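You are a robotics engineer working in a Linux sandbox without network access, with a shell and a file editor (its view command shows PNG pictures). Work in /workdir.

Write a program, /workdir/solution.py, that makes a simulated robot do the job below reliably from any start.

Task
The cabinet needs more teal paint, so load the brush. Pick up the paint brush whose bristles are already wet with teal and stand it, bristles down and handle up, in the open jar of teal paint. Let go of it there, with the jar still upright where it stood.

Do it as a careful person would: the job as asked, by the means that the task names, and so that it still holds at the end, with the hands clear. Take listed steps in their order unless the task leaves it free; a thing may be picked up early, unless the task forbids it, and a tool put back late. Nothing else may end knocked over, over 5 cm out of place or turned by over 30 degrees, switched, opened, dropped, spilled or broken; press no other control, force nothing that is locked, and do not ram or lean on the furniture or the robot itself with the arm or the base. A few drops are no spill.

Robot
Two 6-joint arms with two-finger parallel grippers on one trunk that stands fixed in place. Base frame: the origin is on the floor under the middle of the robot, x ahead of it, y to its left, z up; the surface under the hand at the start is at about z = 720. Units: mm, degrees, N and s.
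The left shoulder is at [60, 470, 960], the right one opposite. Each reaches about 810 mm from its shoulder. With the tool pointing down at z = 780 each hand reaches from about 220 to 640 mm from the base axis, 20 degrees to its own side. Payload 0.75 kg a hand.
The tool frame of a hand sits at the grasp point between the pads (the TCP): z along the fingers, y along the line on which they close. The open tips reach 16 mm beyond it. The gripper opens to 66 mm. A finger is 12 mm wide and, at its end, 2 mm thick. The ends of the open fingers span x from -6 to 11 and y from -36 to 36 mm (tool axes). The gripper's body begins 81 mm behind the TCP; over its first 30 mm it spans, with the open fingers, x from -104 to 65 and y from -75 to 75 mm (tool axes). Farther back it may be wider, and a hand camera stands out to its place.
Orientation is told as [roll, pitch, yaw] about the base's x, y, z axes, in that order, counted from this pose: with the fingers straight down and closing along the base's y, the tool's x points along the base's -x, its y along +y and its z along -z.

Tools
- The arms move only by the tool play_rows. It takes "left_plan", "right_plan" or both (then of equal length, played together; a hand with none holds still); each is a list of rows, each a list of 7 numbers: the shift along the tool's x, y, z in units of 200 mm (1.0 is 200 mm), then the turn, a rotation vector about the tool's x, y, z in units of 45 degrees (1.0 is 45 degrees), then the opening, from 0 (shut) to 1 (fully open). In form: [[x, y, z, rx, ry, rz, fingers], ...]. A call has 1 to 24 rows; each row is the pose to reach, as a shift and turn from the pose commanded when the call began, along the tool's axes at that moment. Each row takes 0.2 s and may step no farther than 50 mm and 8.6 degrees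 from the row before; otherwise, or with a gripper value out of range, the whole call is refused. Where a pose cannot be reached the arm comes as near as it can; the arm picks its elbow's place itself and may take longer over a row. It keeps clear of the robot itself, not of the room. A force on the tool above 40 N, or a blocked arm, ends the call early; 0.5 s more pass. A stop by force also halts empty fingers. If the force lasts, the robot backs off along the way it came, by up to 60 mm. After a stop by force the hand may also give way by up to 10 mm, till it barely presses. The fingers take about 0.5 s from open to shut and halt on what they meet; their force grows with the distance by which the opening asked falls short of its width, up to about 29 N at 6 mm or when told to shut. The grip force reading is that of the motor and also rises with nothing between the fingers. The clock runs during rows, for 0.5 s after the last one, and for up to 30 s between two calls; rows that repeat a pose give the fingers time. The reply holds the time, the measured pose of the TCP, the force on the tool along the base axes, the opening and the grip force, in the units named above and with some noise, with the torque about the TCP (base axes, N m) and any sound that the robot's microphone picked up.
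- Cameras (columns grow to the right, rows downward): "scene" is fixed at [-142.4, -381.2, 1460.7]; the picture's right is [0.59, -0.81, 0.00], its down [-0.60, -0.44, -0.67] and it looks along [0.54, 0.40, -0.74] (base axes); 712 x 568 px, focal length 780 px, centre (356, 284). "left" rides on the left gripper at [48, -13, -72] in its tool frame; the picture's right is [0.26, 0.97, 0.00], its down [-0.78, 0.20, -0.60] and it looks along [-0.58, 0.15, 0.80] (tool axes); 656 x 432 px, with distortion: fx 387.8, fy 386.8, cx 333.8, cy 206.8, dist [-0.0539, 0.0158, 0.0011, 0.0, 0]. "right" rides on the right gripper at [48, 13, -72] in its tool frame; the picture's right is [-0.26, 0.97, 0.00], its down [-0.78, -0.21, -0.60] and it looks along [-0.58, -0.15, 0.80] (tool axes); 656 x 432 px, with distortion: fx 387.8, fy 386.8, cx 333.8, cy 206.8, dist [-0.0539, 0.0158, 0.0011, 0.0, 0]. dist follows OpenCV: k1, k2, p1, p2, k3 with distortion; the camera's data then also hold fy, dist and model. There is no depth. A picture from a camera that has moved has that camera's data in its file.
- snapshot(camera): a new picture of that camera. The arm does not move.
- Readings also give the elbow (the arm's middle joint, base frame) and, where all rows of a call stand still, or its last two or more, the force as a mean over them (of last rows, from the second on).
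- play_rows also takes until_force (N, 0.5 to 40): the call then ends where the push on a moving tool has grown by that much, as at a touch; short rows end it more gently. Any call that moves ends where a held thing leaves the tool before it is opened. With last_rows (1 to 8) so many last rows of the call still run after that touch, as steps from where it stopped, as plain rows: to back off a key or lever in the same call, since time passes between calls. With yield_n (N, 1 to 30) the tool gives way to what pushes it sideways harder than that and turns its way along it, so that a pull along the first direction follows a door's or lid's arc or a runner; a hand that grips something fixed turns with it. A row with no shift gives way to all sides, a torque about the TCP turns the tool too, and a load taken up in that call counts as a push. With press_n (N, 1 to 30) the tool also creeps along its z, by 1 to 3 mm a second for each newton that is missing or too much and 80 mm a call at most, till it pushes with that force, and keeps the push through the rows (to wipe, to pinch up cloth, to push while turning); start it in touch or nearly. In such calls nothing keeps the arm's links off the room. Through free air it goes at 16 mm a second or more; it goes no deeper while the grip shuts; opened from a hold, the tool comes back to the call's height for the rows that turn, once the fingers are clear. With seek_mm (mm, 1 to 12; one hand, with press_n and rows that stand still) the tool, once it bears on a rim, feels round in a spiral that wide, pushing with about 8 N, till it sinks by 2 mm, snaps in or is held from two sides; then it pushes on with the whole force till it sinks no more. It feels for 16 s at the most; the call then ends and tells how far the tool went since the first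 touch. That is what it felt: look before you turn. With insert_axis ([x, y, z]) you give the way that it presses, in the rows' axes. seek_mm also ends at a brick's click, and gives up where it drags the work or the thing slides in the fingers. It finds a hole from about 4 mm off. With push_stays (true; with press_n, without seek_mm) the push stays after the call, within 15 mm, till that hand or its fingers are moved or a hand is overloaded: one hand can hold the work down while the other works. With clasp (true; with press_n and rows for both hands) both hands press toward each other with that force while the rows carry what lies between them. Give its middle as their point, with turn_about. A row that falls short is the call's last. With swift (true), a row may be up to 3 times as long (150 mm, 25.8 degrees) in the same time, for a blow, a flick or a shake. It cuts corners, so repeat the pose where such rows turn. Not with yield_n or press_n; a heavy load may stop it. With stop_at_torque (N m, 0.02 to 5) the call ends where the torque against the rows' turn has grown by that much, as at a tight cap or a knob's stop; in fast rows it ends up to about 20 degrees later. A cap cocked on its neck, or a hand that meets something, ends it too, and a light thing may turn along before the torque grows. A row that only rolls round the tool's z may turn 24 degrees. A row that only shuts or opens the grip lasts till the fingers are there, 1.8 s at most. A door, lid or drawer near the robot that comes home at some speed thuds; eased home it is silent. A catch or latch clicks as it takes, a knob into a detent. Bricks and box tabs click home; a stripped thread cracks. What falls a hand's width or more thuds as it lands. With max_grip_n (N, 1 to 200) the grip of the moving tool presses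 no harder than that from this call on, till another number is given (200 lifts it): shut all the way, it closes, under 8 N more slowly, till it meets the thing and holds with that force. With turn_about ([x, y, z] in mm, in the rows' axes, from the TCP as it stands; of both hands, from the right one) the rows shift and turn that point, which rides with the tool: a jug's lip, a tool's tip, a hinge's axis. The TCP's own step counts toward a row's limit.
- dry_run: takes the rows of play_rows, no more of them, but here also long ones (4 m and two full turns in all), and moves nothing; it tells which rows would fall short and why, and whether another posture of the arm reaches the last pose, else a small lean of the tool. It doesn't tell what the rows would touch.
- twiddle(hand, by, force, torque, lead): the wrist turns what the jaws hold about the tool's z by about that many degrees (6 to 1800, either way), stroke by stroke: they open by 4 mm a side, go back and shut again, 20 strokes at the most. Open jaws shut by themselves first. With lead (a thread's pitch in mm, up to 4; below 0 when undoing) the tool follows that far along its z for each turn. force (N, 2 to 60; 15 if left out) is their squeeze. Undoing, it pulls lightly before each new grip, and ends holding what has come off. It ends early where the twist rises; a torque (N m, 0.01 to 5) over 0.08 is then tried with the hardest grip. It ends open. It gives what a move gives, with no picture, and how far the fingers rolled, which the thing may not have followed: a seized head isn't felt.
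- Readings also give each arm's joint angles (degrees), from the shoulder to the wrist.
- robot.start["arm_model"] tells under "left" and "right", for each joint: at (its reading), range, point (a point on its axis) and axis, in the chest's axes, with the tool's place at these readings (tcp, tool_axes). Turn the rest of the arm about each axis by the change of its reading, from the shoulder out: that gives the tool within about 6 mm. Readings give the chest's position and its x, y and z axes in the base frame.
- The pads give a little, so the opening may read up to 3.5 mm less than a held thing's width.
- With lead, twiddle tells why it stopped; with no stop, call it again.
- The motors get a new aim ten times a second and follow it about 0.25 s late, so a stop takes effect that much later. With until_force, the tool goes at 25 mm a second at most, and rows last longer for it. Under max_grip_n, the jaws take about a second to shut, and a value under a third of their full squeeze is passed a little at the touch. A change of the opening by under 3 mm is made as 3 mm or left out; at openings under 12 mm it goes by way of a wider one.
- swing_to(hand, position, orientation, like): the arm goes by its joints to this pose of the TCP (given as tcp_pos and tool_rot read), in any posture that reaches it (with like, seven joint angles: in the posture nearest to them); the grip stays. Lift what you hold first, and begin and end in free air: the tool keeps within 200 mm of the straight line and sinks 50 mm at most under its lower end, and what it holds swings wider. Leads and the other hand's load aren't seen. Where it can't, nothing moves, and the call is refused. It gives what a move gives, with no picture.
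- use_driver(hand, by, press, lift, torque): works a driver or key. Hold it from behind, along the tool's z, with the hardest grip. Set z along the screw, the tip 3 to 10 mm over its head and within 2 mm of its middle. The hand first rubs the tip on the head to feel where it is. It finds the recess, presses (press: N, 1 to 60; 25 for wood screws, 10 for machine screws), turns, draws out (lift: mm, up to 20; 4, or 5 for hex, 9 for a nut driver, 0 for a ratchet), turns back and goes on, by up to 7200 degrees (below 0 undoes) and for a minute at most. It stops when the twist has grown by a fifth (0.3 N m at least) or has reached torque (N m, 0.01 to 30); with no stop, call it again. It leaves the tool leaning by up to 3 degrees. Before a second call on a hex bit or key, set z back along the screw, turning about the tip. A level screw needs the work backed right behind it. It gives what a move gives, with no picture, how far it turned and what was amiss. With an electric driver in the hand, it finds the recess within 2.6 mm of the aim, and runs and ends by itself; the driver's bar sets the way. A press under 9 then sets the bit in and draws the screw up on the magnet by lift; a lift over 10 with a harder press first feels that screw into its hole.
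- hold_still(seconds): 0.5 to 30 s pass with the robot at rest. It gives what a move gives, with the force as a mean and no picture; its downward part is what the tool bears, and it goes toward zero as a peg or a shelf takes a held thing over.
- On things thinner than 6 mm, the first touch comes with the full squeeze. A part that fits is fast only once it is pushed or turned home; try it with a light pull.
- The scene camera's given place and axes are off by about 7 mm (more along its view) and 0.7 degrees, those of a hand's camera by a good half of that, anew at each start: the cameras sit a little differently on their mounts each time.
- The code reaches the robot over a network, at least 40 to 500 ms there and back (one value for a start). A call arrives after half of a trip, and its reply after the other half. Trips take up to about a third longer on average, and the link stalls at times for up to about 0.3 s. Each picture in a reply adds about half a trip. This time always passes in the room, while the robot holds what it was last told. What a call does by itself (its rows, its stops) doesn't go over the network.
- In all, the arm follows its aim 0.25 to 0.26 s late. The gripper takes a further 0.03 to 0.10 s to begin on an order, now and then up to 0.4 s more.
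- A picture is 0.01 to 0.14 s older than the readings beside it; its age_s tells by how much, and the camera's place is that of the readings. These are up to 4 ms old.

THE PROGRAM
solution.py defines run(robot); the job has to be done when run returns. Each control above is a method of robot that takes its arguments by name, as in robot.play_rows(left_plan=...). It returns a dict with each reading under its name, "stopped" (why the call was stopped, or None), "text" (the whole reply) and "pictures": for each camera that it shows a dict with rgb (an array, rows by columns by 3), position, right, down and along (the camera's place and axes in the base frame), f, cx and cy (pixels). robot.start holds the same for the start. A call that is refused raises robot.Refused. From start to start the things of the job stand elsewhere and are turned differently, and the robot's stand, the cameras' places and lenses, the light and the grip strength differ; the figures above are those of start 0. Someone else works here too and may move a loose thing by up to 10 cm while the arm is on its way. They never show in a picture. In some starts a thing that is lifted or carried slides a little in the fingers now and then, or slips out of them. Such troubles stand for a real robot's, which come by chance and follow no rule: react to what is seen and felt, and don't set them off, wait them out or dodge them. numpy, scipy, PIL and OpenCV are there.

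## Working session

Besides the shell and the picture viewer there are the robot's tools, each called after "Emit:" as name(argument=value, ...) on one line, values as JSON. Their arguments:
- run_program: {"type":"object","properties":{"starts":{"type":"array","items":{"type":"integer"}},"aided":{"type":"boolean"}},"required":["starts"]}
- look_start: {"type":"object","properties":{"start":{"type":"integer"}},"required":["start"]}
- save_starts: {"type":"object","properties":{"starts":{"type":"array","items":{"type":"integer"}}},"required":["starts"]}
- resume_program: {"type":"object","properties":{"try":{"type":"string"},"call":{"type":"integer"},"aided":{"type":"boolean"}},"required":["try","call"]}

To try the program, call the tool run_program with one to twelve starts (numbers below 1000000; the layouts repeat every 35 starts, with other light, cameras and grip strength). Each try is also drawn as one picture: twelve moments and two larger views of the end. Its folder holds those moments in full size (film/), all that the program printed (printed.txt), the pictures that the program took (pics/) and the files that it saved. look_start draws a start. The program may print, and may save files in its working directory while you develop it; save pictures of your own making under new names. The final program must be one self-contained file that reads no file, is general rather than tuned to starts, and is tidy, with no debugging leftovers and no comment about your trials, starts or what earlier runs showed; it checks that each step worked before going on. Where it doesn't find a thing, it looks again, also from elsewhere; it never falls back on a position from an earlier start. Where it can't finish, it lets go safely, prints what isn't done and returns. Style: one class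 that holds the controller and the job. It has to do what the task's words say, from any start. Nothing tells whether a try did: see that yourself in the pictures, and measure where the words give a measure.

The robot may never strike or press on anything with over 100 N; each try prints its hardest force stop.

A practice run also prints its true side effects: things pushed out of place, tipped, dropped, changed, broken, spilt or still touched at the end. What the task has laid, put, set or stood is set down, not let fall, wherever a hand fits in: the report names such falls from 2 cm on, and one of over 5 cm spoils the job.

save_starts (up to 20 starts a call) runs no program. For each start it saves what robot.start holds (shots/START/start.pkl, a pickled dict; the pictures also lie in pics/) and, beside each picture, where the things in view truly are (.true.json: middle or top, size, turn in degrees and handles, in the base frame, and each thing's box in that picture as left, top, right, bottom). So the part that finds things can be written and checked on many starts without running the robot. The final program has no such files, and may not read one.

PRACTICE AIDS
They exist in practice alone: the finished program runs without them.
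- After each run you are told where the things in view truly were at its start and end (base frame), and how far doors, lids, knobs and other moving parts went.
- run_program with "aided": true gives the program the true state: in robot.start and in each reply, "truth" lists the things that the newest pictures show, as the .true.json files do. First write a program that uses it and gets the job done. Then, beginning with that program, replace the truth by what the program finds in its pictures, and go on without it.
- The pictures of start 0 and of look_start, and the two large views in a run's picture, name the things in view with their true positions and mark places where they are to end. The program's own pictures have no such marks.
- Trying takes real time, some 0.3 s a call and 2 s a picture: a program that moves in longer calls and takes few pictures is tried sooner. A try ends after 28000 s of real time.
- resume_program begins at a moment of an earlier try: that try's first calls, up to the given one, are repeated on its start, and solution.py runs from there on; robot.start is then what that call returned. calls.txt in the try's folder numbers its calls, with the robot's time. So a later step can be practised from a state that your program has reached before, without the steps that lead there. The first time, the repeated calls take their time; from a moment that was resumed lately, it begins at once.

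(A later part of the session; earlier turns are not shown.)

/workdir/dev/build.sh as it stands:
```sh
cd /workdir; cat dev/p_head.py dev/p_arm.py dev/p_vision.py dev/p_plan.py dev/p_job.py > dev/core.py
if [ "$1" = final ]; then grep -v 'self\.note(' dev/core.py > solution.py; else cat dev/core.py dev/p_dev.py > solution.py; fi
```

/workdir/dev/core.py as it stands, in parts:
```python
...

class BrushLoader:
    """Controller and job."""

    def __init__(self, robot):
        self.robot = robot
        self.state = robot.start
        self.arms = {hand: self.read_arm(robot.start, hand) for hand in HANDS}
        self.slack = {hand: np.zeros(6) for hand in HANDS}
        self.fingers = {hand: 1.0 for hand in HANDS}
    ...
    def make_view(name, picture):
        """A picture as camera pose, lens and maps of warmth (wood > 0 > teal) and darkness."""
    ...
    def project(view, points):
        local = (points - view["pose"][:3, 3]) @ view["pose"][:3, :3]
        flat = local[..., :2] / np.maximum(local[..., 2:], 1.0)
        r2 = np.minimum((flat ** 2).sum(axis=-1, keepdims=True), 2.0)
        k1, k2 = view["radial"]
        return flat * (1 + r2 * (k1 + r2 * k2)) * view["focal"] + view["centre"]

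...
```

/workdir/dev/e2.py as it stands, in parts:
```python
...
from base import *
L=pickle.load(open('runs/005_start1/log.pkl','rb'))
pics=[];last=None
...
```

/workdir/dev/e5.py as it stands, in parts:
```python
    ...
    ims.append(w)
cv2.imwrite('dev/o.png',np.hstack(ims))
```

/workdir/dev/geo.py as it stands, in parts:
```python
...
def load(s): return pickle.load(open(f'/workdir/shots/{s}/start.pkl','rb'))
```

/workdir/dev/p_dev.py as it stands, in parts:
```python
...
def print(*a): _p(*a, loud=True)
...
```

```bash
cd /workdir; cut -c1-200 runs/009_start0/log.txt | grep -v '^    \(jar\|held\|brush\)' | head -110
```

```text
    TRUE  [369.0, -6.0, 727.0] yaw 30.0 tilt 0 z [719.0, 734.0] jar [306.0, -229.0, 764.0]
0.0 PLAN right station 136 tilt 15 roll 0 side 0 shunt None jar [ 304.7 -235.9  720. ] neck [342.7 -29.9 727. ] yaw -150
  5.9 mv l n17 to [ 310.  423. 1080.] err [-1.7  0.1  4.6] 0.8d F [13.0, -3.9, 6.6] op 66.1  
  15.1 mv r n40 to [387.  -4. 907.] err [-0.1 -0.7 -7.7] 0.7d F [1.5, 1.3, 5.7] op 66.1  
    TRUE  [369.0, -6.0, 727.0] yaw 30.0 tilt 0 z [719.0, 734.0] jar [306.0, -229.0, 764.0]
    TRUE  [369.0, -6.0, 727.0] yaw 30.0 tilt 0 z [719.0, 734.0] jar [306.0, -229.0, 764.0]
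  17.2 mv r n4 to [349. -22. 812.] err [-0.5  0.3  1.3] 0.3d F [1.6, 1.8, 4.8] op 66.1  
    TRUE  [369.0, -6.0, 727.0] yaw 30.0 tilt 0 z [719.0, 734.0] jar [306.0, -229.0, 764.0]
  18.6 mv r n2 to [352. -24. 768.] err [-0.1 -0.2  0.6] 0.2d F [0.4, 3.3, 4.9] op 66.1  
    TRUE  [369.0, -6.0, 727.0] yaw 30.0 tilt 0 z [719.0, 734.0] jar [306.0, -229.0, 764.0]
18.6 GRASP neck [358.7 -21.3 730. ] yaw -151.7
  20.2 mv r n1 to [354. -24. 756.] err [ 0.8  1.1 -0.2] 0.1d F [-7.8, -13.5, 5.5] op 44.8  
  21.8 mv r n5 to [354. -24. 734.] err [ 0.1 -0.   1.6] 0.4d F [-1.0, -0.2, 9.8] op 44.8  
23.8 SHUT opening 15.6 want 15.3 grip 28.6 tcp [352.9 -22.5 735.2] F [-4.1, -4.9, 7.8]
Setback: the brush slipped out of the fingers.
  31.7 mv r n4 to [355. -26. 945.] err [-1.1  1.1  7.2] 0.6d F [0.6, 2.0, -8.7] op 39.9  
    TRUE  [349.0, -26.0, 727.0] yaw 27.0 tilt 0 z [719.0, 734.0] jar [306.0, -229.0, 764.0]
33.1 PLAN right station 131 tilt 15 roll -0 side 1 shunt None jar [ 304.4 -236.1  720. ] neck [326.2 -46.3 727. ] yaw -153
  44.0 mv r n40 to [309. -55. 907.] err [ 1.7 -0.3  0.6] 0.6d F [1.6, 2.9, 5.2] op 66.1  
    TRUE  [349.0, -26.0, 727.0] yaw 27.0 tilt 0 z [719.0, 734.0] jar [306.0, -229.0, 764.0]
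    TRUE  [349.0, -26.0, 727.0] yaw 27.0 tilt 0 z [719.0, 734.0] jar [306.0, -229.0, 764.0]
  46.6 mv r n7 to [328. -31. 813.] err [-1.4 -0.3 -3.1] 0.8d F [8.9, 15.9, -7.4] op 66.1  
    TRUE  [349.0, -26.0, 727.0] yaw 27.0 tilt 0 z [719.0, 734.0] jar [306.0, -229.0, 764.0]
  47.9 mv r n2 to [329. -33. 767.] err [0.5 0.5 3.3] 0.4d F [0.8, 3.5, 5.2] op 66.1  
  48.8 mv r n1 to [329. -33. 767.] err [0.9 0.7 0.5] 0.2d F [-8.0, -14.9, 3.3] op 66.1  
    TRUE  [349.0, -26.0, 727.0] yaw 27.0 tilt 0 z [719.0, 734.0] jar [306.0, -229.0, 764.0]
48.8 GRASP neck [331.  -33.  724.3] yaw -154.4
  50.4 mv r n1 to [330. -33. 752.] err [ 1.4  0.7 -0.5] 0.7d F [1.0, 3.4, 4.8] op 44.8  
  52.0 mv r n5 to [330. -33. 730.] err [-0.2  1.5  7.6] 0.5d F [-11.4, -20.5, 16.3] op 44.1  
53.6 SHUT opening 15.6 want 15.3 grip 29.0 tcp [330.4 -29.2 736.9] F [-8.9, -13.2, 13.0]
  57.3 mv r n15 to [330. -33. 985.] err [-1.1 -2.1 -8.6] 1.1d F [0.1, 1.6, -8.6] op 15.6  
  62.0 mv r n20 to [ 304. -236.  976.] err [0.4 0.2 2.8] 1.4d F [12.6, 3.3, -5.2] op 15.6  
  67.2 mv l n23 to [116. -78. 955.] err [ 5.   1.2 -5.8] 1.6d F [0.2, -4.6, 7.1] op 66.1  
    TRUE  [295.0, -228.0, 958.0] yaw -46.0 tilt 86 z [843.0, 1072.0] tip along 0.4 across 7.2 jar [306.0, -229.0, 764.0]
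  71.0 mv l n14 to [347.   6. 955.] err [ 0.5 -1.4  1.3] 0.6d F [3.0, -3.6, 6.0] op 66.1  
    TRUE  [295.0, -228.0, 958.0] yaw -46.0 tilt 86 z [844.0, 1073.0] tip along 0.4 across 7.2 jar [306.0, -229.0, 764.0]
    TRUE  [295.0, -228.0, 958.0] yaw -46.0 tilt 86 z [844.0, 1073.0] tip along 0.4 across 7.2 jar [306.0, -229.0, 764.0]
71.0 JOINT ['left', 'left', 'scene'] agree 175 change [-5.1  4.8  1.2  1.6 -0.7 -0.8]
  73.3 mv r n2 to [ 307. -232.  970.] err [ 2.   1.  -3.2] 0.2d F [1.9, -1.0, 4.6] op 15.6  
  74.1 mv r n1 to [ 307. -232.  970.] err [-1.2 -0.1  1.8] 0.2d F [13.8, 3.4, -5.9] op 15.6  
    TRUE  [298.0, -223.0, 950.0] yaw -45.0 tilt 85 z [835.0, 1065.0] tip along -0.0 across 1.4 jar [306.0, -229.0, 764.0]
    TRUE  [298.0, -223.0, 950.0] yaw -45.0 tilt 85 z [835.0, 1065.0] tip along -0.0 across 1.4 jar [306.0, -229.0, 764.0]
74.1 JOINT ['left', 'scene'] agree 121 change [ 0.7  3.8 -0.1  0.2  0.1  1.2]
74.1 STAGE 0 miss 3.9 tip-jar [ -2.4  -0.4 115.6] axis [ -6.   6. 100.]
  76.5 mv r n4 to [ 311. -231.  931.] err [ 0.1  0.4 -0.8] 0.2d F [-3.1, -1.9, 4.9] op 15.2  
    TRUE  [302.0, -221.0, 909.0] yaw -60.0 tilt 82 z [795.0, 1023.0] tip along -6.9 across -0.5 jar [306.0, -229.0, 764.0]
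    TRUE  [302.0, -221.0, 909.0] yaw -60.0 tilt 82 z [795.0, 1023.0] tip along -6.9 across -0.5 jar [306.0, -229.0, 764.0]
76.5 JOINT ['scene'] agree 72 change [-14.7   5.   -0.3   0.3   3.    1.5]
76.5 STAGE 27.0 miss 16.2 tip-jar [ 2.3 -7.4 60.4] axis [-9. 11. 99.]
  78.2 mv r n2 to [ 316. -228.  944.] err [1.  0.1 0.2] 0.2d F [-12.0, -1.1, 3.6] op 15.2  
    TRUE  [307.0, -218.0, 925.0] yaw -79.0 tilt 85 z [810.0, 1039.0] tip along 0.7 across -3.1 jar [306.0, -229.0, 764.0]
    TRUE  [307.0, -218.0, 925.0] yaw -79.0 tilt 85 z [810.0, 1039.0] tip along 0.7 across -3.1 jar [306.0, -229.0, 764.0]
78.2 JOINT ['left', 'scene'] agree 116 change [15.5 -7.5  0.9  0.2  0.1 -2.2]
78.2 STAGE 27.0 miss 16.3 tip-jar [ 2.9  1.3 90.8] axis [ -1.  10. 100.]
  80.4 mv r n2 to [ 309. -232.  929.] err [ 0.4  0.3 -1.3] 0.3d F [2.1, 1.9, 5.0] op 15.2  
    TRUE  [300.0, -222.0, 908.0] yaw -50.0 tilt 86 z [793.0, 1022.0] tip along 1.3 across 0.1 jar [306.0, -229.0, 764.0]
    TRUE  [300.0, -222.0, 908.0] yaw -50.0 tilt 86 z [793.0, 1022.0] tip along 1.3 across 0.1 jar [306.0, -229.0, 764.0]
80.4 JOINT ['scene'] agree 73 change [-7.   2.7 -0.1  0.3 -0.2  0.5]
80.4 STAGE 27.0 miss 8.4 tip-jar [-0.9 -0.4 66.7] axis [ -5.   7. 100.]
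  82.1 mv r n1 to [ 312. -230.  936.] err [-0.9 -0.8  1. ] 0.5d F [-1.1, -0.6, -9.7] op 15.2  
    TRUE  [301.0, -221.0, 917.0] yaw -56.0 tilt 86 z [803.0, 1032.0] tip along 1.5 across -0.3 jar [306.0, -229.0, 764.0]
    TRUE  [301.0, -221.0, 918.0] yaw -56.0 tilt 86 z [803.0, 1032.0] tip along 1.5 across -0.3 jar [306.0, -229.0, 764.0]
82.1 JOINT ['left', 'scene'] agree 121 change [ 7.4 -0.9  0.3  0.   0.3  0.1]
82.1 STAGE 27.0 miss 8.4 tip-jar [ 0.   0.6 83.4] axis [ -5.   7. 100.]
Setback: the brush does not go where it is steered.
  85.5 mv r n2 to [ 311. -231.  985.] err [-0.4  0.1 -1.3] 0.2d F [0.9, 0.7, -9.8] op 15.2  
  90.2 mv l n19 to [ 310.  423. 1080.] err [-2.7  0.3  5.7] 1.0d F [-0.5, -0.5, -10.8] op 66.1  
  91.0 mv r n1 to [ 311. -231.  979.] err [ 0.   0.8 -2.2] 0.3d F [1.1, 0.3, 5.2] op 15.2  
  96.2 mv l n23 to [116. -78. 955.] err [-0.2 -1.6 -1.2] 1.0d F [0.0, -5.0, 6.1] op 66.1  
    TRUE  [301.0, -221.0, 955.0] yaw -66.0 tilt 86 z [840.0, 1069.0] tip along 1.4 across 1.3 jar [306.0, -229.0, 764.0]
  103.4 mv l n27 to [347.   6. 955.] err [0.4 0.7 0.7] 0.4d F [2.8, -3.5, 7.1] op 66.1  
    TRUE  [301.0, -221.0, 954.0] yaw -68.0 tilt 86 z [840.0, 1068.0] tip along 1.3 across 1.6 jar [306.0, -229.0, 764.0]
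    TRUE  [301.0, -221.0, 954.0] yaw -68.0 tilt 86 z [840.0, 1068.0] tip along 1.3 across 1.6 jar [306.0, -229.0, 764.0]
103.4 JOINT ['left', 'left', 'scene'] agree 160 change [-0.8 -2.  -1.   1.2 -0.2 -0.1]
  105.3 mv r n1 to [ 309. -233.  968.] err [-0.3  0.4  1.4] 0.3d F [2.5, -0.2, 5.7] op 15.2  
    TRUE  [300.0, -222.0, 949.0] yaw -56.0 tilt 85 z [834.0, 1063.0] tip along -0.8 across 1.1 jar [306.0, -229.0, 764.0]
    TRUE  [300.0, -222.0, 949.0] yaw -56.0 tilt 85 z [834.0, 1063.0] tip along -0.8 across 1.1 jar [306.0, -229.0, 764.0]
105.3 JOINT ['left', 'scene'] agree 132 change [-0.2  1.   0.2  0.1  0.1  0.3]
105.3 STAGE 0 miss 1.3 tip-jar [ -0.3   0.1 114.2] axis [ -5.   7. 100.]
  107.8 mv r n4 to [ 310. -233.  930.] err [ 0.2 -0.   0.3] 0.6d F [2.6, 0.1, 5.1] op 15.2  
    TRUE  [301.0, -222.0, 910.0] yaw -55.0 tilt 85 z [795.0, 1024.0] tip along -1.3 across 0.1 jar [306.0, -229.0, 764.0]
    TRUE  [301.0, -222.0, 910.0] yaw -55.0 tilt 85 z [795.0, 1024.0] tip along -1.3 across 0.1 jar [306.0, -229.0, 764.0]
107.8 JOINT ['scene'] agree 70 change [ 0.7  0.8  0.3  0.2 -0.1 -0.2]
107.8 STAGE 27.0 miss 1.1 tip-jar [ 0.5 -0.5 75.9] axis [ -5.   7. 100.]
  110.5 mv r n6 to [ 303. -218.  867.] err [-0.7  0.4  0.9] 0.7d F [0.6, -1.2, 5.0] op 15.6  
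    TRUE  [292.0, -207.0, 848.0] yaw -61.0 tilt 82 z [735.0, 962.0] tip along 10.2 across 1.6 jar [306.0, -229.0, 764.0]
    TRUE  [292.0, -207.0, 848.0] yaw -61.0 tilt 82 z [734.0, 962.0] tip along 10.2 across 1.6 jar [306.0, -229.0, 764.0]
110.5 JOINT ['left'] agree 40 change [ 1.6 -0.1 -3.8 -0.6  4.6 -0.5]
110.5 STAGE 80.0 miss 4.6 tip-jar [-6.3  6.8 16.6] axis [-8. 16. 98.]
  112.3 mv r n2 to [ 302. -217.  861.] err [0.8 1.1 0.8] 0.7d F [-10.4, -2.7, 6.4] op 15.6  
  113.1 mv r n1 to [ 302. -217.  861.] err [ 1.1  0.3 -0.3] 0.3d F [2.3, 2.5, 4.6] op 15.6  
    TRUE at rim [292.0, -205.0, 842.0] yaw -53.0 tilt 86 z [728.0, 956.0] tip along 19.6 across -3.3 jar [306.0, -229.0, 764.0]
  115.0 mv r n5 to [ 302. -217.  848.] err [2.1 0.9 7.9] 0.9d F [-9.9, -3.9, 20.8] op 15.6  
    TRUE down [293.0, -204.0, 838.0] yaw -65.0 tilt 86 z [723.0, 952.0] tip along 20.2 across 1.2 jar [306.0, -229.0, 764.0]
    TRUE released [292.0, -203.0, 838.0] yaw -62.0 tilt 85 z [724.0, 952.0] tip along 19.6 across 0.2 jar [306.0, -229.0, 764.0]
  120.8 mv r n6 to [ 334. -277.  872.] err [-1.6 -1.  -6.9] 1.0d F [-2.3, 1.6, -9.7] op 44.5  
    TRUE  [292.0, -203.0, 838.0] yaw -62.0 tilt 85 z [724.0, 952.0] tip along 19.6 across 0.2 jar [306.0, -229.0, 764.0]
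    TRUE  [292.0, -203.0, 838.0] yaw -62.0 tilt 85 z [724.0, 952.0] tip along 19.6 across 0.2 jar [306.0, -229.0, 764.0]
122.3 STANDS ['left', 'scene'] score 0.82 lean 4
  127.7 mv l n19 to [ 310.  423. 1080.] err [-0.4 -0.8  6.4] 1.5d F [0.5, -0.5, -10.1] op 66.1  
  132.6 mv r n21 to [ 310. -423. 1080.] err [-1.6  0.7  2.1] 0.6d F [11.7, 1.2, 7.6] op 66.1  
    TRUE end [292.0, -203.0, 838.0] yaw -62.0 tilt 85 z [724.0, 952.0] tip along 19.6 across 0.2 jar [306.0, -229.0, 764.0]
Done: the brush stands in the jar.
```

```bash
cd /workdir; cut -c1-200 runs/009_start6/log.txt | grep -v '^    \(jarfit\|brush\)' | head -150
```

```text
    TRUE  [306.0, 210.0, 727.0] yaw -24.0 tilt 0 z [719.0, 734.0] jar [250.0, -113.0, 764.0]
    jar scene#0 0.81 
0.0 PLAN left station 131 tilt 15 roll 8 side 1 shunt None jar [ 258.5 -119.1  720. ] neck [290.7 218.2 727. ] yaw 157
  4.9 mv r n15 to [ 310. -423. 1080.] err [-1.5  1.1  4.8] 0.7d F [13.7, 3.5, 5.6] op 65.9  
  7.5 mv l n10 to [273. 226. 907.] err [ 0.2  1.1 -2.7] 0.4d F [1.0, -0.5, 6.1] op 65.9  
    TRUE  [306.0, 210.0, 727.0] yaw -24.0 tilt 0 z [719.0, 734.0] jar [250.0, -113.0, 764.0]
    TRUE  [306.0, 210.0, 727.0] yaw -24.0 tilt 0 z [719.0, 734.0] jar [250.0, -113.0, 764.0]
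    jar scene#2 0.83 
  10.8 mv l n8 to [285. 209. 815.] err [-1.2 -0.3  0.8] 0.5d F [1.2, -1.1, 6.0] op 65.9  
    TRUE  [306.0, 210.0, 727.0] yaw -24.0 tilt 0 z [719.0, 734.0] jar [250.0, -113.0, 764.0]
  12.3 mv l n2 to [287. 220. 774.] err [ 0.  -0.8  0.6] 0.4d F [0.7, -2.5, 7.0] op 65.9  
    TRUE  [301.0, 265.0, 727.0] yaw -13.0 tilt 0 z [719.0, 734.0] jar [250.0, -113.0, 764.0]
Setback: the brush is not under the hand.
  14.8 mv l n7 to [287. 219. 945.] err [0.  1.8 1.3] 0.8d F [2.5, -0.3, -9.4] op 65.9  
    TRUE  [300.0, 282.0, 727.0] yaw -10.0 tilt 0 z [719.0, 734.0] jar [250.0, -113.0, 764.0]
    jar scene#5 0.81 
17.3 PLAN left station 131 tilt 15 roll 8 side 1 shunt None jar [ 258.1 -118.6  720. ] neck [281.1 294.5 727. ] yaw 172
  21.8 mv l n13 to [262. 297. 907.] err [-0.4 -1.7 -2.2] 0.6d F [1.2, -0.6, 5.3] op 65.9  
    TRUE  [300.0, 282.0, 727.0] yaw -10.0 tilt 0 z [719.0, 734.0] jar [250.0, -113.0, 764.0]
    TRUE  [300.0, 282.0, 727.0] yaw -10.0 tilt 0 z [719.0, 734.0] jar [250.0, -113.0, 764.0]
    jar scene#7 0.83 
  25.4 mv l n10 to [281. 276. 815.] err [ 0.3  0.1 -0.4] 0.3d F [1.5, -1.9, 7.4] op 65.9  
    TRUE  [300.0, 282.0, 727.0] yaw -10.0 tilt 0 z [719.0, 734.0] jar [250.0, -113.0, 764.0]
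  27.0 mv l n2 to [280. 287. 774.] err [-0.5  0.6  0.3] 0.1d F [0.6, -3.0, 6.9] op 65.9  
    TRUE  [300.0, 282.0, 727.0] yaw -10.0 tilt 0 z [719.0, 734.0] jar [250.0, -113.0, 764.0]
27.0 GRASP neck [283.7 290.7 730.4] yaw 169.6
  28.8 mv l n1 to [282. 289. 759.] err [ 0.9 -2.1 -0.2] 0.4d F [-5.9, 4.5, 8.5] op 45.0  
  30.6 mv l n5 to [282. 289. 737.] err [ 2.  -1.1  3.7] 0.8d F [-10.8, 7.2, 23.6] op 43.5  
32.3 SHUT opening 15.8 want 15.3 grip 23.3 tcp [284.6 286.3 738.9] F [-9.3, 7.0, 16.3]
Setback: the brush slipped out of the fingers.
  38.1 mv l n4 to [286. 292. 945.] err [-3.2  2.9  2.6] 0.3d F [2.5, -1.9, -9.1] op 40.0  
    TRUE  [282.0, 292.0, 727.0] yaw -2.0 tilt 0 z [719.0, 734.0] jar [250.0, -113.0, 764.0]
    jar scene#10 0.80 
41.8 PLAN left station 124 tilt -15 roll 0 side 1 shunt (array([312.2, 243.3, 727. ]), 149) jar [ 259.2 -119.6  720. ] neck [267.2 293.3 727. ] yaw 179
  46.9 mv l n13 to [248. 294. 907.] err [ 1.   0.7 -2.3] 0.5d F [0.0, -0.7, 6.3] op 65.9  
    TRUE  [282.0, 292.0, 727.0] yaw -2.0 tilt 0 z [719.0, 734.0] jar [250.0, -113.0, 764.0]
    TRUE  [282.0, 292.0, 727.0] yaw -2.0 tilt 0 z [719.0, 734.0] jar [250.0, -113.0, 764.0]
    jar scene#12 0.78 
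  49.3 mv l n4 to [270. 284. 812.] err [ 0.2  0.3 -0.1] 0.3d F [2.3, -0.3, 6.8] op 65.9  
    TRUE  [282.0, 292.0, 727.0] yaw -2.0 tilt 0 z [719.0, 734.0] jar [250.0, -113.0, 764.0]
  50.8 mv l n2 to [271. 290. 772.] err [ 0.1 -0.4 -0.3] 0.3d F [1.3, -2.4, 6.5] op 65.9  
    TRUE  [282.0, 292.0, 727.0] yaw -2.0 tilt 0 z [719.0, 734.0] jar [250.0, -113.0, 764.0]
50.8 GRASP neck [266.8 291.2 730.4] yaw 177.8
  52.1 mv l n1 to [273. 291. 756.] err [ 1.7 -1.5  0.1] 0.5d F [-7.5, 4.3, 6.9] op 45.0  
  53.8 mv l n5 to [273. 291. 734.] err [ 1.3 -1.1  2.9] 0.4d F [-5.7, 5.3, 16.8] op 44.5  
55.5 SHUT opening 15.7 want 15.5 grip 23.6 tcp [274.2 286.  736.9] F [-7.5, 2.0, 15.1]
Setback: the brush slipped out of the fingers.
  61.9 mv l n8 to [307. 266. 945.] err [-1.   1.   4.6] 0.2d F [2.0, -0.9, -8.7] op 40.0  
    TRUE  [302.0, 292.0, 727.0] yaw -3.0 tilt 0 z [719.0, 734.0] jar [250.0, -113.0, 764.0]
    jar scene#15 0.81 
64.7 PLAN left station 131 tilt 15 roll 8 side 1 shunt None jar [ 258.6 -118.9  720. ] neck [282.5 301.9 727. ] yaw 179
  68.0 mv l n8 to [263. 302. 907.] err [-0.8  0.8 -1.4] 0.4d F [0.5, -1.1, 6.1] op 65.9  
    TRUE  [302.0, 292.0, 727.0] yaw -3.0 tilt 0 z [719.0, 734.0] jar [250.0, -113.0, 764.0]
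    TRUE  [302.0, 292.0, 727.0] yaw -3.0 tilt 0 z [719.0, 734.0] jar [250.0, -113.0, 764.0]
    jar scene#17 0.82 
  71.1 mv l n8 to [283. 283. 815.] err [-0.8 -0.3 -1.6] 0.7d F [0.6, -1.5, 7.4] op 65.9  
    TRUE  [302.0, 292.0, 727.0] yaw -3.0 tilt 0 z [719.0, 734.0] jar [250.0, -113.0, 764.0]
  72.5 mv l n2 to [282. 294. 774.] err [-0.3 -0.5  0.4] 0.3d F [-0.2, -2.8, 6.9] op 65.9  
    TRUE  [302.0, 292.0, 727.0] yaw -3.0 tilt 0 z [719.0, 734.0] jar [250.0, -113.0, 764.0]
72.5 GRASP neck [284.7 297.6 730.7] yaw 177.0
  74.3 mv l n1 to [284. 296. 759.] err [ 0.6 -1.1 -0.8] 0.3d F [-5.6, 5.0, 8.1] op 45.0  
  76.3 mv l n5 to [284. 296. 737.] err [ 3.7 -1.8  3.5] 0.9d F [-11.9, 7.1, 20.0] op 43.5  
78.0 SHUT opening 15.8 want 15.3 grip 23.3 tcp [288.  292.8 739.2] F [-5.2, 2.0, 11.9]
  81.6 mv l n15 to [287. 296. 985.] err [-1.5 -0.2  1.3] 0.4d F [3.4, -1.2, -9.3] op 15.5  
  86.2 mv l n19 to [ 261. -118.  977.] err [ -3.    2.2 -10.8] 1.5d F [-7.7, 14.6, 1.5] op 15.5  
  90.3 mv r n17 to [ 259. -365.  955.] err [ 4.  -0.6 -4.1] 1.0d F [0.1, 0.1, 7.9] op 65.9  
    TRUE  [248.0, -130.0, 944.0] yaw 87.0 tilt 85 z [829.0, 1058.0] tip along 7.1 across -1.1 jar [250.0, -113.0, 764.0]
    jar right#20 0.44 [ 262.6 -102.9  736.8]
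  100.6 mv r n43 to [  46. -242.  955.] err [-1.2  0.8  2.5] 1.3d F [0.6, 0.9, 7.9] op 65.9  
    TRUE  [248.0, -131.0, 943.0] yaw 87.0 tilt 85 z [828.0, 1058.0] tip along 8.1 across -1.1 jar [250.0, -113.0, 764.0]
    jar right#21 0.28 [ 250.6 -120.9  694.8]
    TRUE  [248.0, -131.0, 943.0] yaw 87.0 tilt 85 z [828.0, 1058.0] tip along 8.1 across -1.1 jar [250.0, -113.0, 764.0]
    jar scene#22 0.64 
    held right#20 0.89 
    heldfit right#20 78.00 [ 257.5 -133.3  956.1]
    held scene#22 0.62 
    heldfit scene#22 74.00 [ 255.  -135.   939.3]
100.6 JOINT ['right', 'scene'] agree 141 change [-4.9  6.3 -7.4 -6.8 -1.5  0.9]
  103.0 mv l n2 to [ 254. -110.  970.] err [-0.3  1.4 -3.7] 0.4d F [11.7, -16.0, -5.7] op 15.5  
  104.1 mv l n1 to [ 254. -110.  970.] err [-0.1 -1.1  2.3] 0.6d F [1.7, -0.1, -7.8] op 15.5  
  105.0 mv l n1 to [ 254. -110.  970.] err [-0.5 -0.6  1.9] 0.7d F [4.9, -10.4, -0.4] op 15.5  
    TRUE  [244.0, -124.0, 950.0] yaw 63.0 tilt 85 z [836.0, 1065.0] tip along 2.6 across -0.4 jar [250.0, -113.0, 764.0]
    jar right#23 0.32 [ 250.6 -120.9  694.8]
    TRUE  [244.0, -124.0, 950.0] yaw 62.0 tilt 85 z [836.0, 1065.0] tip along 2.6 across -0.1 jar [250.0, -113.0, 764.0]
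    jar scene#24 0.72 
    held scene#24 0.92 
    heldfit scene#24 86.00 [ 250.8 -129.8  961.7]
105.0 JOINT ['scene'] agree 91 change [ 1.1 -0.3 -2.  -0.2 -0.3 -1.8]
105.0 STAGE 0 miss 6.0 tip-jar [  3.8  -4.8 116. ] axis [ -6.  -7. 100.]
  106.9 mv l n1 to [ 255. -108.  970.] err [-0.3  0.6  0.8] 0.3d F [1.7, -5.2, 1.4] op 15.5  
    TRUE  [245.0, -121.0, 948.0] yaw 88.0 tilt 85 z [834.0, 1063.0] tip along -1.8 across -4.7 jar [250.0, -113.0, 764.0]
    jar right#25 0.30 [ 262.6 -117.9  686.4]
    TRUE  [245.0, -121.0, 948.0] yaw 88.0 tilt 85 z [834.0, 1063.0] tip along -1.8 across -4.7 jar [250.0, -113.0, 764.0]
    jar scene#26 0.74 
    held scene#26 0.81 
    heldfit scene#26 88.00 [ 257.  -130.9  965.7]
106.9 JOINT ['scene'] agree 90 change [-0.  -0.4 -0.2 -0.   0.3  0. ]
106.9 STAGE 0 miss 1.1 tip-jar [ -0.4   0.5 113.9] axis [ -2.  -8. 100.]
  109.6 mv l n4 to [ 255. -108.  932.] err [0.4 0.7 2.4] 0.2d F [-0.2, -0.5, 3.8] op 15.5  
  110.5 mv l n1 to [ 255. -108.  932.] err [ 0.7 -0.7  1.9] 0.1d F [-8.6, 14.6, 1.6] op 15.5  
    TRUE  [246.0, -122.0, 911.0] yaw 88.0 tilt 85 z [797.0, 1026.0] tip along -0.8 across -3.7 jar [250.0, -113.0, 764.0]
    jar right#27 0.22 [ 250.6 -120.9  694.8]
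    TRUE  [246.0, -122.0, 911.0] yaw 88.0 tilt 85 z [797.0, 1026.0] tip along -0.8 across -3.7 jar [250.0, -113.0, 764.0]
    jar scene#28 0.65 
    held scene#28 0.74 
    heldfit scene#28 67.00 [ 257.8 -128.2  917.7]
110.5 JOINT ['scene'] agree 73 change [-4.   0.9  1.7 -0.3 -0.4  0.2]
110.5 STAGE 27.0 miss 2.7 tip-jar [ 1.7  0.4 73. ] axis [ -2.  -8. 100.]
  113.4 mv l n6 to [ 249. -125.  874.] err [-0.  -1.2  0.9] 0.2d F [-6.4, 13.8, 5.0] op 15.5  
    TRUE  [239.0, -139.0, 852.0] yaw 85.0 tilt 83 z [738.0, 967.0] tip along 13.0 across -8.7 jar [250.0, -113.0, 764.0]
    jar right#29 0.03 [ 331.6 -216.9  686.4]
    TRUE  [239.0, -139.0, 852.0] yaw 85.0 tilt 83 z [738.0, 967.0] tip along 13.0 across -8.7 jar [250.0, -113.0, 764.0]
    jar scene#30 0.37 [ 241.6 -102.9  698.4]
    held scene#30 0.98 
    heldfit scene#30 57.00 [ 250.5 -150.9  871.3]
113.4 JOINT ['scene'] agree 55 change [ 4.9 -1.2 -3.5  0.3  0.4 -0.7]
113.4 STAGE 80.0 miss 7.0 tip-jar [ -3.7 -17.3  18.5] axis [ -4. -10.  99.]
  115.2 mv l n1 to [ 252. -122.  869.] err [-0.4 -0.3 -0.5] 0.2d F [-0.2, -2.2, 5.1] op 15.7  
    TRUE  [240.0, -134.0, 846.0] yaw 94.0 tilt 84 z [731.0, 960.0] tip along 8.3 across -11.4 jar [250.0, -113.0, 764.0]
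    jar right#31 0.03 [ 331.6 -216.9  686.4]
    TRUE  [240.0, -134.0, 845.0] yaw 94.0 tilt 84 z [731.0, 960.0] tip along 8.3 across -11.4 jar [250.0, -113.0, 764.0]
    jar scene#32 0.15 [241.6 -99.9 703.8]
Setback: the held brush and the jar could not be seen together.
  117.6 mv l n5 to [ 251. -122.  985.] err [-0.5  1.9 -3.7] 0.5d F [0.9, -2.3, -8.2] op 15.5  
  122.6 mv r n15 to [ 310. -423. 1080.] err [-2.5  0.3  0.4] 0.7d F [-9.9, -1.0, -9.9] op 65.9  
  123.6 mv l n1 to [ 256. -106.  981.] err [-0.1 -0.  -5.6] 0.4d F [8.3, -17.7, -5.7] op 15.5  
  127.7 mv r n17 to [ 259. -365.  955.] err [0.8 1.  2.3] 0.5d F [0.0, -2.0, 7.8] op 65.9  
    TRUE  [246.0, -118.0, 954.0] yaw 97.0 tilt 84 z [839.0, 1069.0] tip along -7.4 across -4.6 jar [250.0, -113.0, 764.0]
    jar right#33 0.60 
  138.1 mv r n43 to [  46. -242.  955.] err [-3.  -0.5  3.2] 1.4d F [-0.3, 1.6, 9.2] op 65.9  
    TRUE  [246.0, -118.0, 956.0] yaw 97.0 tilt 85 z [841.0, 1071.0] tip along -5.5 across -4.6 jar [250.0, -113.0, 764.0]
    jar right#34 0.37 [ 262.6 -117.9  686.4]
    TRUE  [246.0, -118.0, 956.0] yaw 97.0 tilt 85 z [842.0, 1071.0] tip along -5.5 across -4.6 jar [250.0, -113.0, 764.0]
    jar scene#35 0.76 
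    held right#33 0.65 
    heldfit right#33 63.00 [ 255.3 -121.3  968.1]
    held scene#35 0.55 
    heldfit scene#35 81.00 [ 259.1 -127.7  972.2]
138.1 JOINT ['right', 'scene'] agree 144 change [-3.8 -0.7  2.7 -1.1  0.2  1.8]
  140.1 mv l n1 to [ 255. -109.  972.] err [ 0.7 -0.5  1.7] 0.3d F [2.7, 0.4, 5.2] op 15.5  
    TRUE  [247.0, -124.0, 951.0] yaw 75.0 tilt 85 z [837.0, 1066.0] tip along 1.5 across -0.1 jar [250.0, -113.0, 764.0]
    jar right#36 0.33 [ 250.6 -120.9  694.8]
    TRUE  [247.0, -124.0, 951.0] yaw 75.0 tilt 85 z [837.0, 1065.0] tip along 1.5 across -0.1 jar [250.0, -113.0, 764.0]
    jar scene#37 0.74 
    held scene#37 0.71 
    heldfit scene#37 82.00 [ 256.9 -131.4  962.9]
140.1 JOINT ['scene'] agree 81 change [ 0.3  0.8 -1.  -0.  -0.5 -1.5]
140.1 STAGE 0 miss 5.6 tip-jar [  4.7  -3.9 114.8] axis [ -5.  -7. 100.]
  142.8 mv l n4 to [ 255. -108.  934.] err [-1.3  0.  -2. ] 0.5d F [-3.5, 1.5, 4.2] op 15.5  
  143.8 mv l n1 to [ 255. -108.  934.] err [-0.6 -1.  -0.3] 0.3d F [-6.4, 8.7, -0.2] op 15.5  
```

```bash
cd /workdir; cat > dev/slips.py <<'E'
import pickle,sys,numpy as np
for d in sys.argv[1:]:
    P,arms=pickle.load(open(d+'/plays.pkl','rb'))
    for h,tw,b,a,holder in P:
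        if 8<b[h+'_opening']<40 and a[h+'_opening']<12 or a['stopped']:
            print(d,h,b['time'],a['time'],len(tw),b[h+'_tcp_pos'],a[h+'_tcp_pos'],b[h+'_tool_rot'],a[h+'_opening'],a['stopped'],[l for l in a['text'].split('\n') if not l.startswith(('left_','right_','time','chest'))])
E
python3 dev/slips.py runs/009_start*
cat > dev/ov.py <<'E'
"""overlay: python3 dev/ov.py rundir idx idx ...  (pictures with the logged fits)"""
import sys,pickle,numpy as np,cv2
g={}; exec(open('dev/core.py').read(),g); B=g['BrushLoader']; L=B.__new__(B)
pics,log=pickle.load(open(sys.argv[1]+'/log.pkl','rb'))
out=[]
for i in map(int,sys.argv[2:]):
    name,p=pics[i]; v=B.make_view(name,p); im=p['rgb'][...,::-1].copy()
    for kind,k,cam,pose in log:
        if k!=i or kind in('jar','held','brush') and any(l[0]==kind+'fit' and l[1]==i for l in log): continue
        w=dict(v,pose=cam)
        pts=(L.jar_edges if kind.startswith('jar') else L.brush_edges)(pose,cam[:3,3])[0]
        col={'jar':(0,0,255),'jarfit':(0,255,0),'joint':(255,0,255),'stands':(255,0,0)}.get(kind,(0,255,255) if kind.endswith('fit') else (0,0,255))
        for u in B.project(w,pts): cv2.circle(im,tuple(np.rint(u).astype(int).tolist()),1,col,-1)
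    cv2.putText(im,f'{name}#{i}',(5,20),0,0.7,(0,0,255),2)
    c=np.zeros((568,712,3),np.uint8); c[:im.shape[0],:im.shape[1]]=im; out.append(c)
while len(out)%2: out.append(out[0]*0)
cv2.imwrite('dev/o.png',np.vstack([np.hstack(out[k:k+2]) for k in range(0,len(out),2)]))
E
python3 dev/ov.py runs/009_start6 20 21 29 30
```

```text
runs/009_start0 right 23.8 26.8 15 [352.9, -22.5, 735.2] [354.8, -26.6, 870.0] [-0.5, 15.3, -151.7] 0.0 stopped in row 10 (right hand): the held thing left the tool; the commanded pose is now the measured one ["right joints allow a turn about the tool's z of: [320.0, -30.0]", 'stopped in row 10 (right hand): the held thing left the tool; the commanded pose is now the measured one']
runs/009_start6 left 32.3 35.1 15 [284.6, 286.3, 738.9] [285.6, 291.5, 851.4] [7.5, -15.2, -12.1] 0.0 stopped in row 8 (left hand): the held thing left the tool; the commanded pose is now the measured one ["left joints allow a turn about the tool's z of: [230.0, -110.0]", 'stopped in row 8 (left hand): the held thing left the tool; the commanded pose is now the measured one']
runs/009_start6 left 55.5 58.1 9 [274.2, 286.0, 736.9] [306.7, 265.9, 760.0] [-0.7, 14.4, -2.3] 0.0 stopped in row 8 (left hand): the held thing left the tool; the commanded pose is now the measured one ["left joints allow a turn about the tool's z of: [190.0, -160.0]", 'stopped in row 8 (left hand): the held thing left the tool; the commanded pose is now the measured one']
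```

View /workdir/dev/o.png

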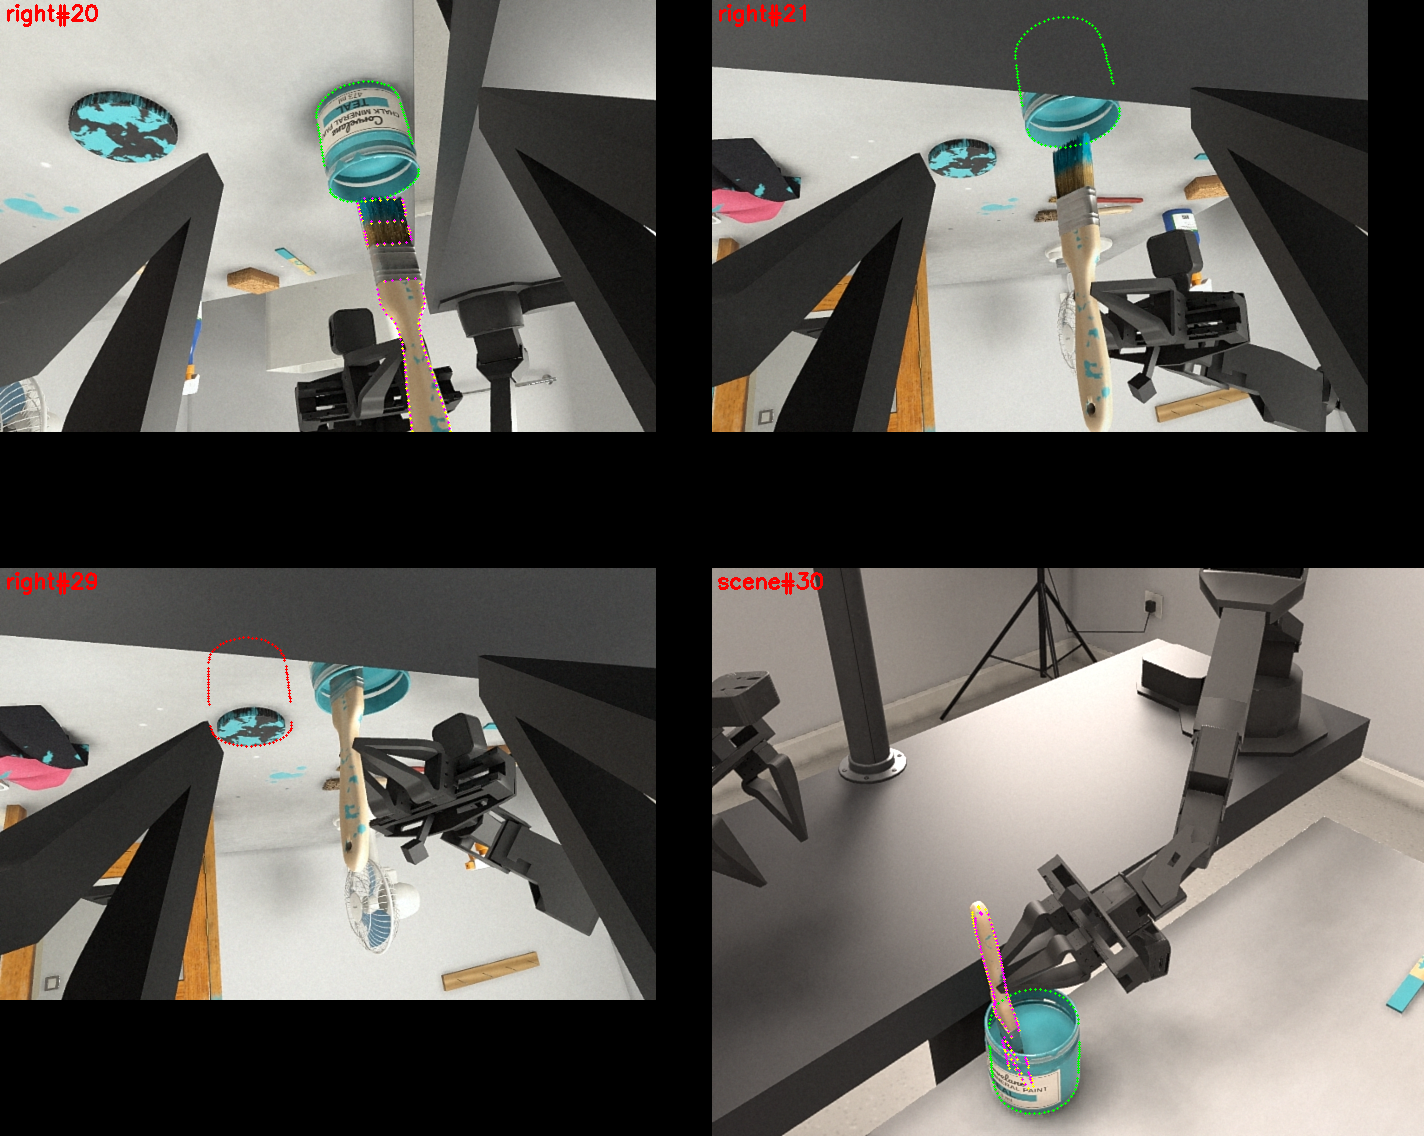

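```bash
cd /workdir; grep -A12 '^  76.5 mv' runs/009_start0/log.txt | cut -c1-150;  cut -c1-170 runs/009_start7/log.txt | grep -v '^    \(jarfit\|brush\)' | sed -n 14,100p; python3 dev/ov.py runs/009_start0 14 15 16 17
```

```text
  76.5 mv r n4 to [ 311. -231.  931.] err [ 0.1  0.4 -0.8] 0.2d F [-3.1, -1.9, 4.9] op 15.2  
    TRUE  [302.0, -221.0, 909.0] yaw -60.0 tilt 82 z [795.0, 1023.0] tip along -6.9 across -0.5 jar [306.0, -229.0, 764.0]
    jar left#15 0.19 [ 293.4 -280.1  686.4]
    TRUE  [302.0, -221.0, 909.0] yaw -60.0 tilt 82 z [795.0, 1023.0] tip along -6.9 across -0.5 jar [306.0, -229.0, 764.0]
    jar scene#16 0.71 
    jarfit scene#16 67.00 [ 303.3 -236.1  725.3]
    held scene#16 0.48 [ 288.2 -233.7  911.6]
    heldfit scene#16 69.00 [ 282.3 -235.8  912.1]
76.5 JOINT ['scene'] agree 72 change [-14.7   5.   -0.3   0.3   3.    1.5]
76.5 STAGE 27.0 miss 16.2 tip-jar [ 2.3 -7.4 60.4] axis [-9. 11. 99.]
  78.2 mv r n2 to [ 316. -228.  944.] err [1.  0.1 0.2] 0.2d F [-12.0, -1.1, 3.6] op 15.2  
    TRUE  [307.0, -218.0, 925.0] yaw -79.0 tilt 85 z [810.0, 1039.0] tip along 0.7 across -3.1 jar [306.0, -229.0, 764.0]
    jar left#17 0.51 
  16.1 mv l n1 to [346.  76. 756.] err [ 1.8  1.4 -0.7] 0.6d F [-11.5, 12.4, 6.2] op 45.0  
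  18.0 mv l n5 to [346.  76. 734.] err [ 0.2 -0.5  4.3] 0.2d F [-11.9, 12.8, 8.4] op 45.0  
20.2 SHUT opening 15.5 want 15.2 grip 32.9 tcp [346.2  74.8 737.4] F [-10.1, 13.3, 7.1]
  24.4 mv l n15 to [346.  76. 985.] err [ 0.9 -0.  -3.4] 0.3d F [-0.5, -0.2, -8.2] op 15.5  
  28.5 mv l n15 to [418. -84. 983.] err [-1.8 -0.6 -1.8] 0.7d F [1.2, -3.6, 4.7] op 15.5  
  34.9 mv r n22 to [ 539. -296.  955.] err [ 1.7 -1.3 -9.9] 0.7d F [3.3, -0.8, 5.5] op 66.0  
    TRUE  [418.0, -89.0, 956.0] yaw 142.0 tilt 84 z [841.0, 1071.0] tip along -8.1 across 8.1 jar [410.0, -93.0, 764.0]
    jar right#5 0.76 
  41.5 mv r n23 to [ 282. -243.  986.] err [ 0.7 -0.5  6.4] 1.0d F [10.9, 7.5, 2.3] op 66.0  
    TRUE  [418.0, -89.0, 955.0] yaw 141.0 tilt 84 z [840.0, 1070.0] tip along -8.2 across 8.1 jar [410.0, -93.0, 764.0]
    jar right#6 0.74 
    TRUE  [418.0, -89.0, 954.0] yaw 141.0 tilt 84 z [840.0, 1069.0] tip along -8.2 across 8.1 jar [410.0, -93.0, 764.0]
    jar scene#7 0.44 [414.  -85.  736.2]
    held right#5 0.94 
    heldfit right#5 67.00 [423.8 -85.8 973.6]
    held right#6 0.86 
    heldfit right#6 79.00 [423.6 -79.3 971.6]
    held scene#7 0.45 [428.8 -74.7 965.4]
    heldfit scene#7 49.00 [425.6 -76.2 963.4]
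41.5 JOINT ['right', 'right', 'scene'] agree 180 change [ 2.6  4.1  4.6 -2.7  0.1 -2.8]
  45.0 mv l n1 to [421. -89. 968.] err [-0.2  0.3  3.8] 0.1d F [-8.5, 23.0, -1.3] op 15.5  
  46.1 mv l n1 to [421. -89. 968.] err [ 0.8 -0.9  1. ] 0.3d F [-8.7, 22.6, -0.6] op 15.5  
    TRUE  [424.0, -95.0, 946.0] yaw 170.0 tilt 84 z [832.0, 1061.0] tip along 2.2 across 0.5 jar [410.0, -93.0, 764.0]
    jar right#8 0.64 
    TRUE  [424.0, -95.0, 946.0] yaw 170.0 tilt 84 z [832.0, 1061.0] tip along 2.2 across 0.5 jar [410.0, -93.0, 764.0]
    jar scene#9 0.34 [417.  -82.  741.6]
    held right#8 0.85 
    heldfit right#8 76.00 [429.8 -84.8 964.3]
    held scene#9 0.24 [432.3 -80.6 960. ]
46.1 JOINT ['right'] agree 73 change [1.7 0.2 0.1 0.  0.5 0.9]
46.1 STAGE 0 miss 3.6 tip-jar [ -0.4  -2.8 115.8] axis [  9.  -1. 100.]
  50.1 mv l n4 to [421. -89. 929.] err [ 0.5  0.9 -0.4] 0.4d F [0.3, -4.1, 4.8] op 15.5  
    TRUE  [424.0, -93.0, 904.0] yaw 162.0 tilt 84 z [790.0, 1019.0] tip along 1.4 across 4.3 jar [410.0, -93.0, 764.0]
    jar right#10 0.51 
    TRUE  [424.0, -93.0, 904.0] yaw 161.0 tilt 84 z [789.0, 1018.0] tip along 1.3 across 4.6 jar [410.0, -93.0, 764.0]
    jar scene#11 0.47 [414.  -85.  736.2]
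    held right#10 0.89 
    heldfit right#10 82.00 [433.3 -79.9 918.1]
    held scene#11 0.48 [437.2 -84.6 917.1]
    heldfit scene#11 73.00 [434.9 -83.7 922.7]
50.1 JOINT ['right', 'scene'] agree 126 change [-4.7  0.6 -1.7 -0.  -1.4 -2. ]
50.1 STAGE 27.0 miss 8.1 tip-jar [ 5.4  4.3 69.6] axis [  6.  -5. 100.]
  53.3 mv l n1 to [420. -89. 934.] err [ 0.3  1.3 -3.3] 0.6d F [8.1, -21.3, -5.0] op 15.5  
  54.5 mv l n1 to [420. -89. 934.] err [0.5 1.  2.7] 0.4d F [0.0, 4.3, -5.9] op 15.5  
  55.7 mv l n1 to [420. -89. 934.] err [ 0.2 -0.1  2.4] 0.5d F [4.5, -11.9, -0.2] op 15.5  
  56.9 mv l n1 to [420. -89. 934.] err [-0.7 -0.4  0.7] 0.4d F [-8.0, 17.7, 0.7] op 15.5  
    TRUE  [420.0, -96.0, 911.0] yaw 176.0 tilt 83 z [797.0, 1025.0] tip along -3.7 across -2.3 jar [410.0, -93.0, 764.0]
    jar right#12 0.51 
    TRUE  [421.0, -96.0, 911.0] yaw 176.0 tilt 83 z [797.0, 1025.0] tip along -2.7 across -2.2 jar [410.0, -93.0, 764.0]
    jar scene#13 0.46 [411.  -85.  736.2]
    held right#12 0.92 
    heldfit right#12 79.00 [431.7 -80.6 924.8]
    held scene#13 0.59 
    heldfit scene#13 70.00 [431.1 -85.3 927.7]
56.9 JOINT ['right', 'scene'] agree 125 change [ 0.3  0.8 -0.5  0.  -0.1 -0.1]
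56.9 STAGE 27.0 miss 1.2 tip-jar [-0.   0.7 76. ] axis [  8.  -3. 100.]
  61.2 mv l n6 to [435. -94. 871.] err [ 0.1 -1.   3.1] 0.4d F [-9.3, 20.3, 4.4] op 15.5  
  62.5 mv l n1 to [435. -94. 871.] err [ 0.5 -0.3 -1.2] 0.4d F [-0.7, -0.5, 4.9] op 15.5  
    TRUE  [436.0, -100.0, 845.0] yaw 172.0 tilt 82 z [730.0, 959.0] tip along 10.9 across -3.3 jar [410.0, -93.0, 764.0]
    jar right#14 0.19 [402.  -97.  694.8]
    TRUE  [436.0, -99.0, 844.0] yaw 172.0 tilt 82 z [730.0, 958.0] tip along 10.7 across -2.3 jar [410.0, -93.0, 764.0]
    jar scene#15 0.37 [414.  -85.  736.2]
    held scene#15 0.94 
    heldfit scene#15 35.00 [454.3 -86.  856.6]
62.5 JOINT ['scene'] agree 28 change [-15.9   8.8  -7.8   0.3   8.1   4.4]
62.5 STAGE 80.0 miss 16.9 tip-jar [ 2.  -1.6 -1.3] axis [25.  1. 97.]
  66.0 mv l n2 to [ 423. -101.  885.] err [-1.4  0.2 -0.9] 0.3d F [1.5, -3.7, 5.0] op 15.5  
    TRUE  [425.0, -106.0, 860.0] yaw 75.0 tilt 90 z [745.0, 975.0] tip along 8.7 across 17.9 jar [410.0, -93.0, 764.0]
    jar right#16 0.25 [408.  -91.  686.4]
    TRUE  [425.0, -106.0, 860.0] yaw 75.0 tilt 90 z [745.0, 975.0] tip along 8.7 across 17.9 jar [410.0, -93.0, 764.0]
    jar scene#17 0.41 [411.  -85.  730.8]
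    held right#16 0.86 
    heldfit right#16 62.00 [435.  -95.2 905.7]
    held scene#17 0.99 
    heldfit scene#17 38.00 [ 428.7 -101.   867.4]
66.0 JOINT ['right', 'scene'] agree 81 change [39.1 -4.   6.1  0.2 -4.7  0.6]
66.0 STAGE 80.0 miss 38.7 tip-jar [ 18.4 -10.3  50.9] axis [  3.   0. 100.]
  69.9 mv l n4 to [424. -97. 846.] err [ 3.5 -3.3 15.5] 1.6d F [-8.1, 18.5, 11.0] op 15.5  
  71.3 mv l n2 to [424. -97. 846.] err [ 4.3 -1.4 15.6] 1.9d F [4.2, -2.6, 14.9] op 15.5  
  72.7 mv l n2 to [424. -97. 846.] err [ 4.  -2.3 15.1] 1.5d F [5.9, -11.3, 22.5] op 15.5  
  74.1 mv l n2 to [424. -97. 846.] err [ 3.7 -2.5 15.1] 1.5d F [7.6, -11.9, 27.6] op 15.5  
    TRUE  [430.0, -105.0, 838.0] yaw 137.0 tilt 86 z [723.0, 953.0] tip along 14.9 across 4.9 jar [410.0, -93.0, 764.0]
    jar right#18 0.08 [ 516.  -145.   686.4]
    TRUE  [430.0, -105.0, 838.0] yaw 137.0 tilt 86 z [723.0, 953.0] tip along 14.9 across 4.9 jar [410.0, -93.0, 764.0]
    jar scene#19 0.09 [414.  -82.  703.8]
Setback: the held brush and the jar could not be seen together.
  77.9 mv l n5 to [ 428. -100.  985.] err [ -8.9  -0.4 -67.6] 6.9d F [-0.4, 0.3, -8.7] op 15.5  
```

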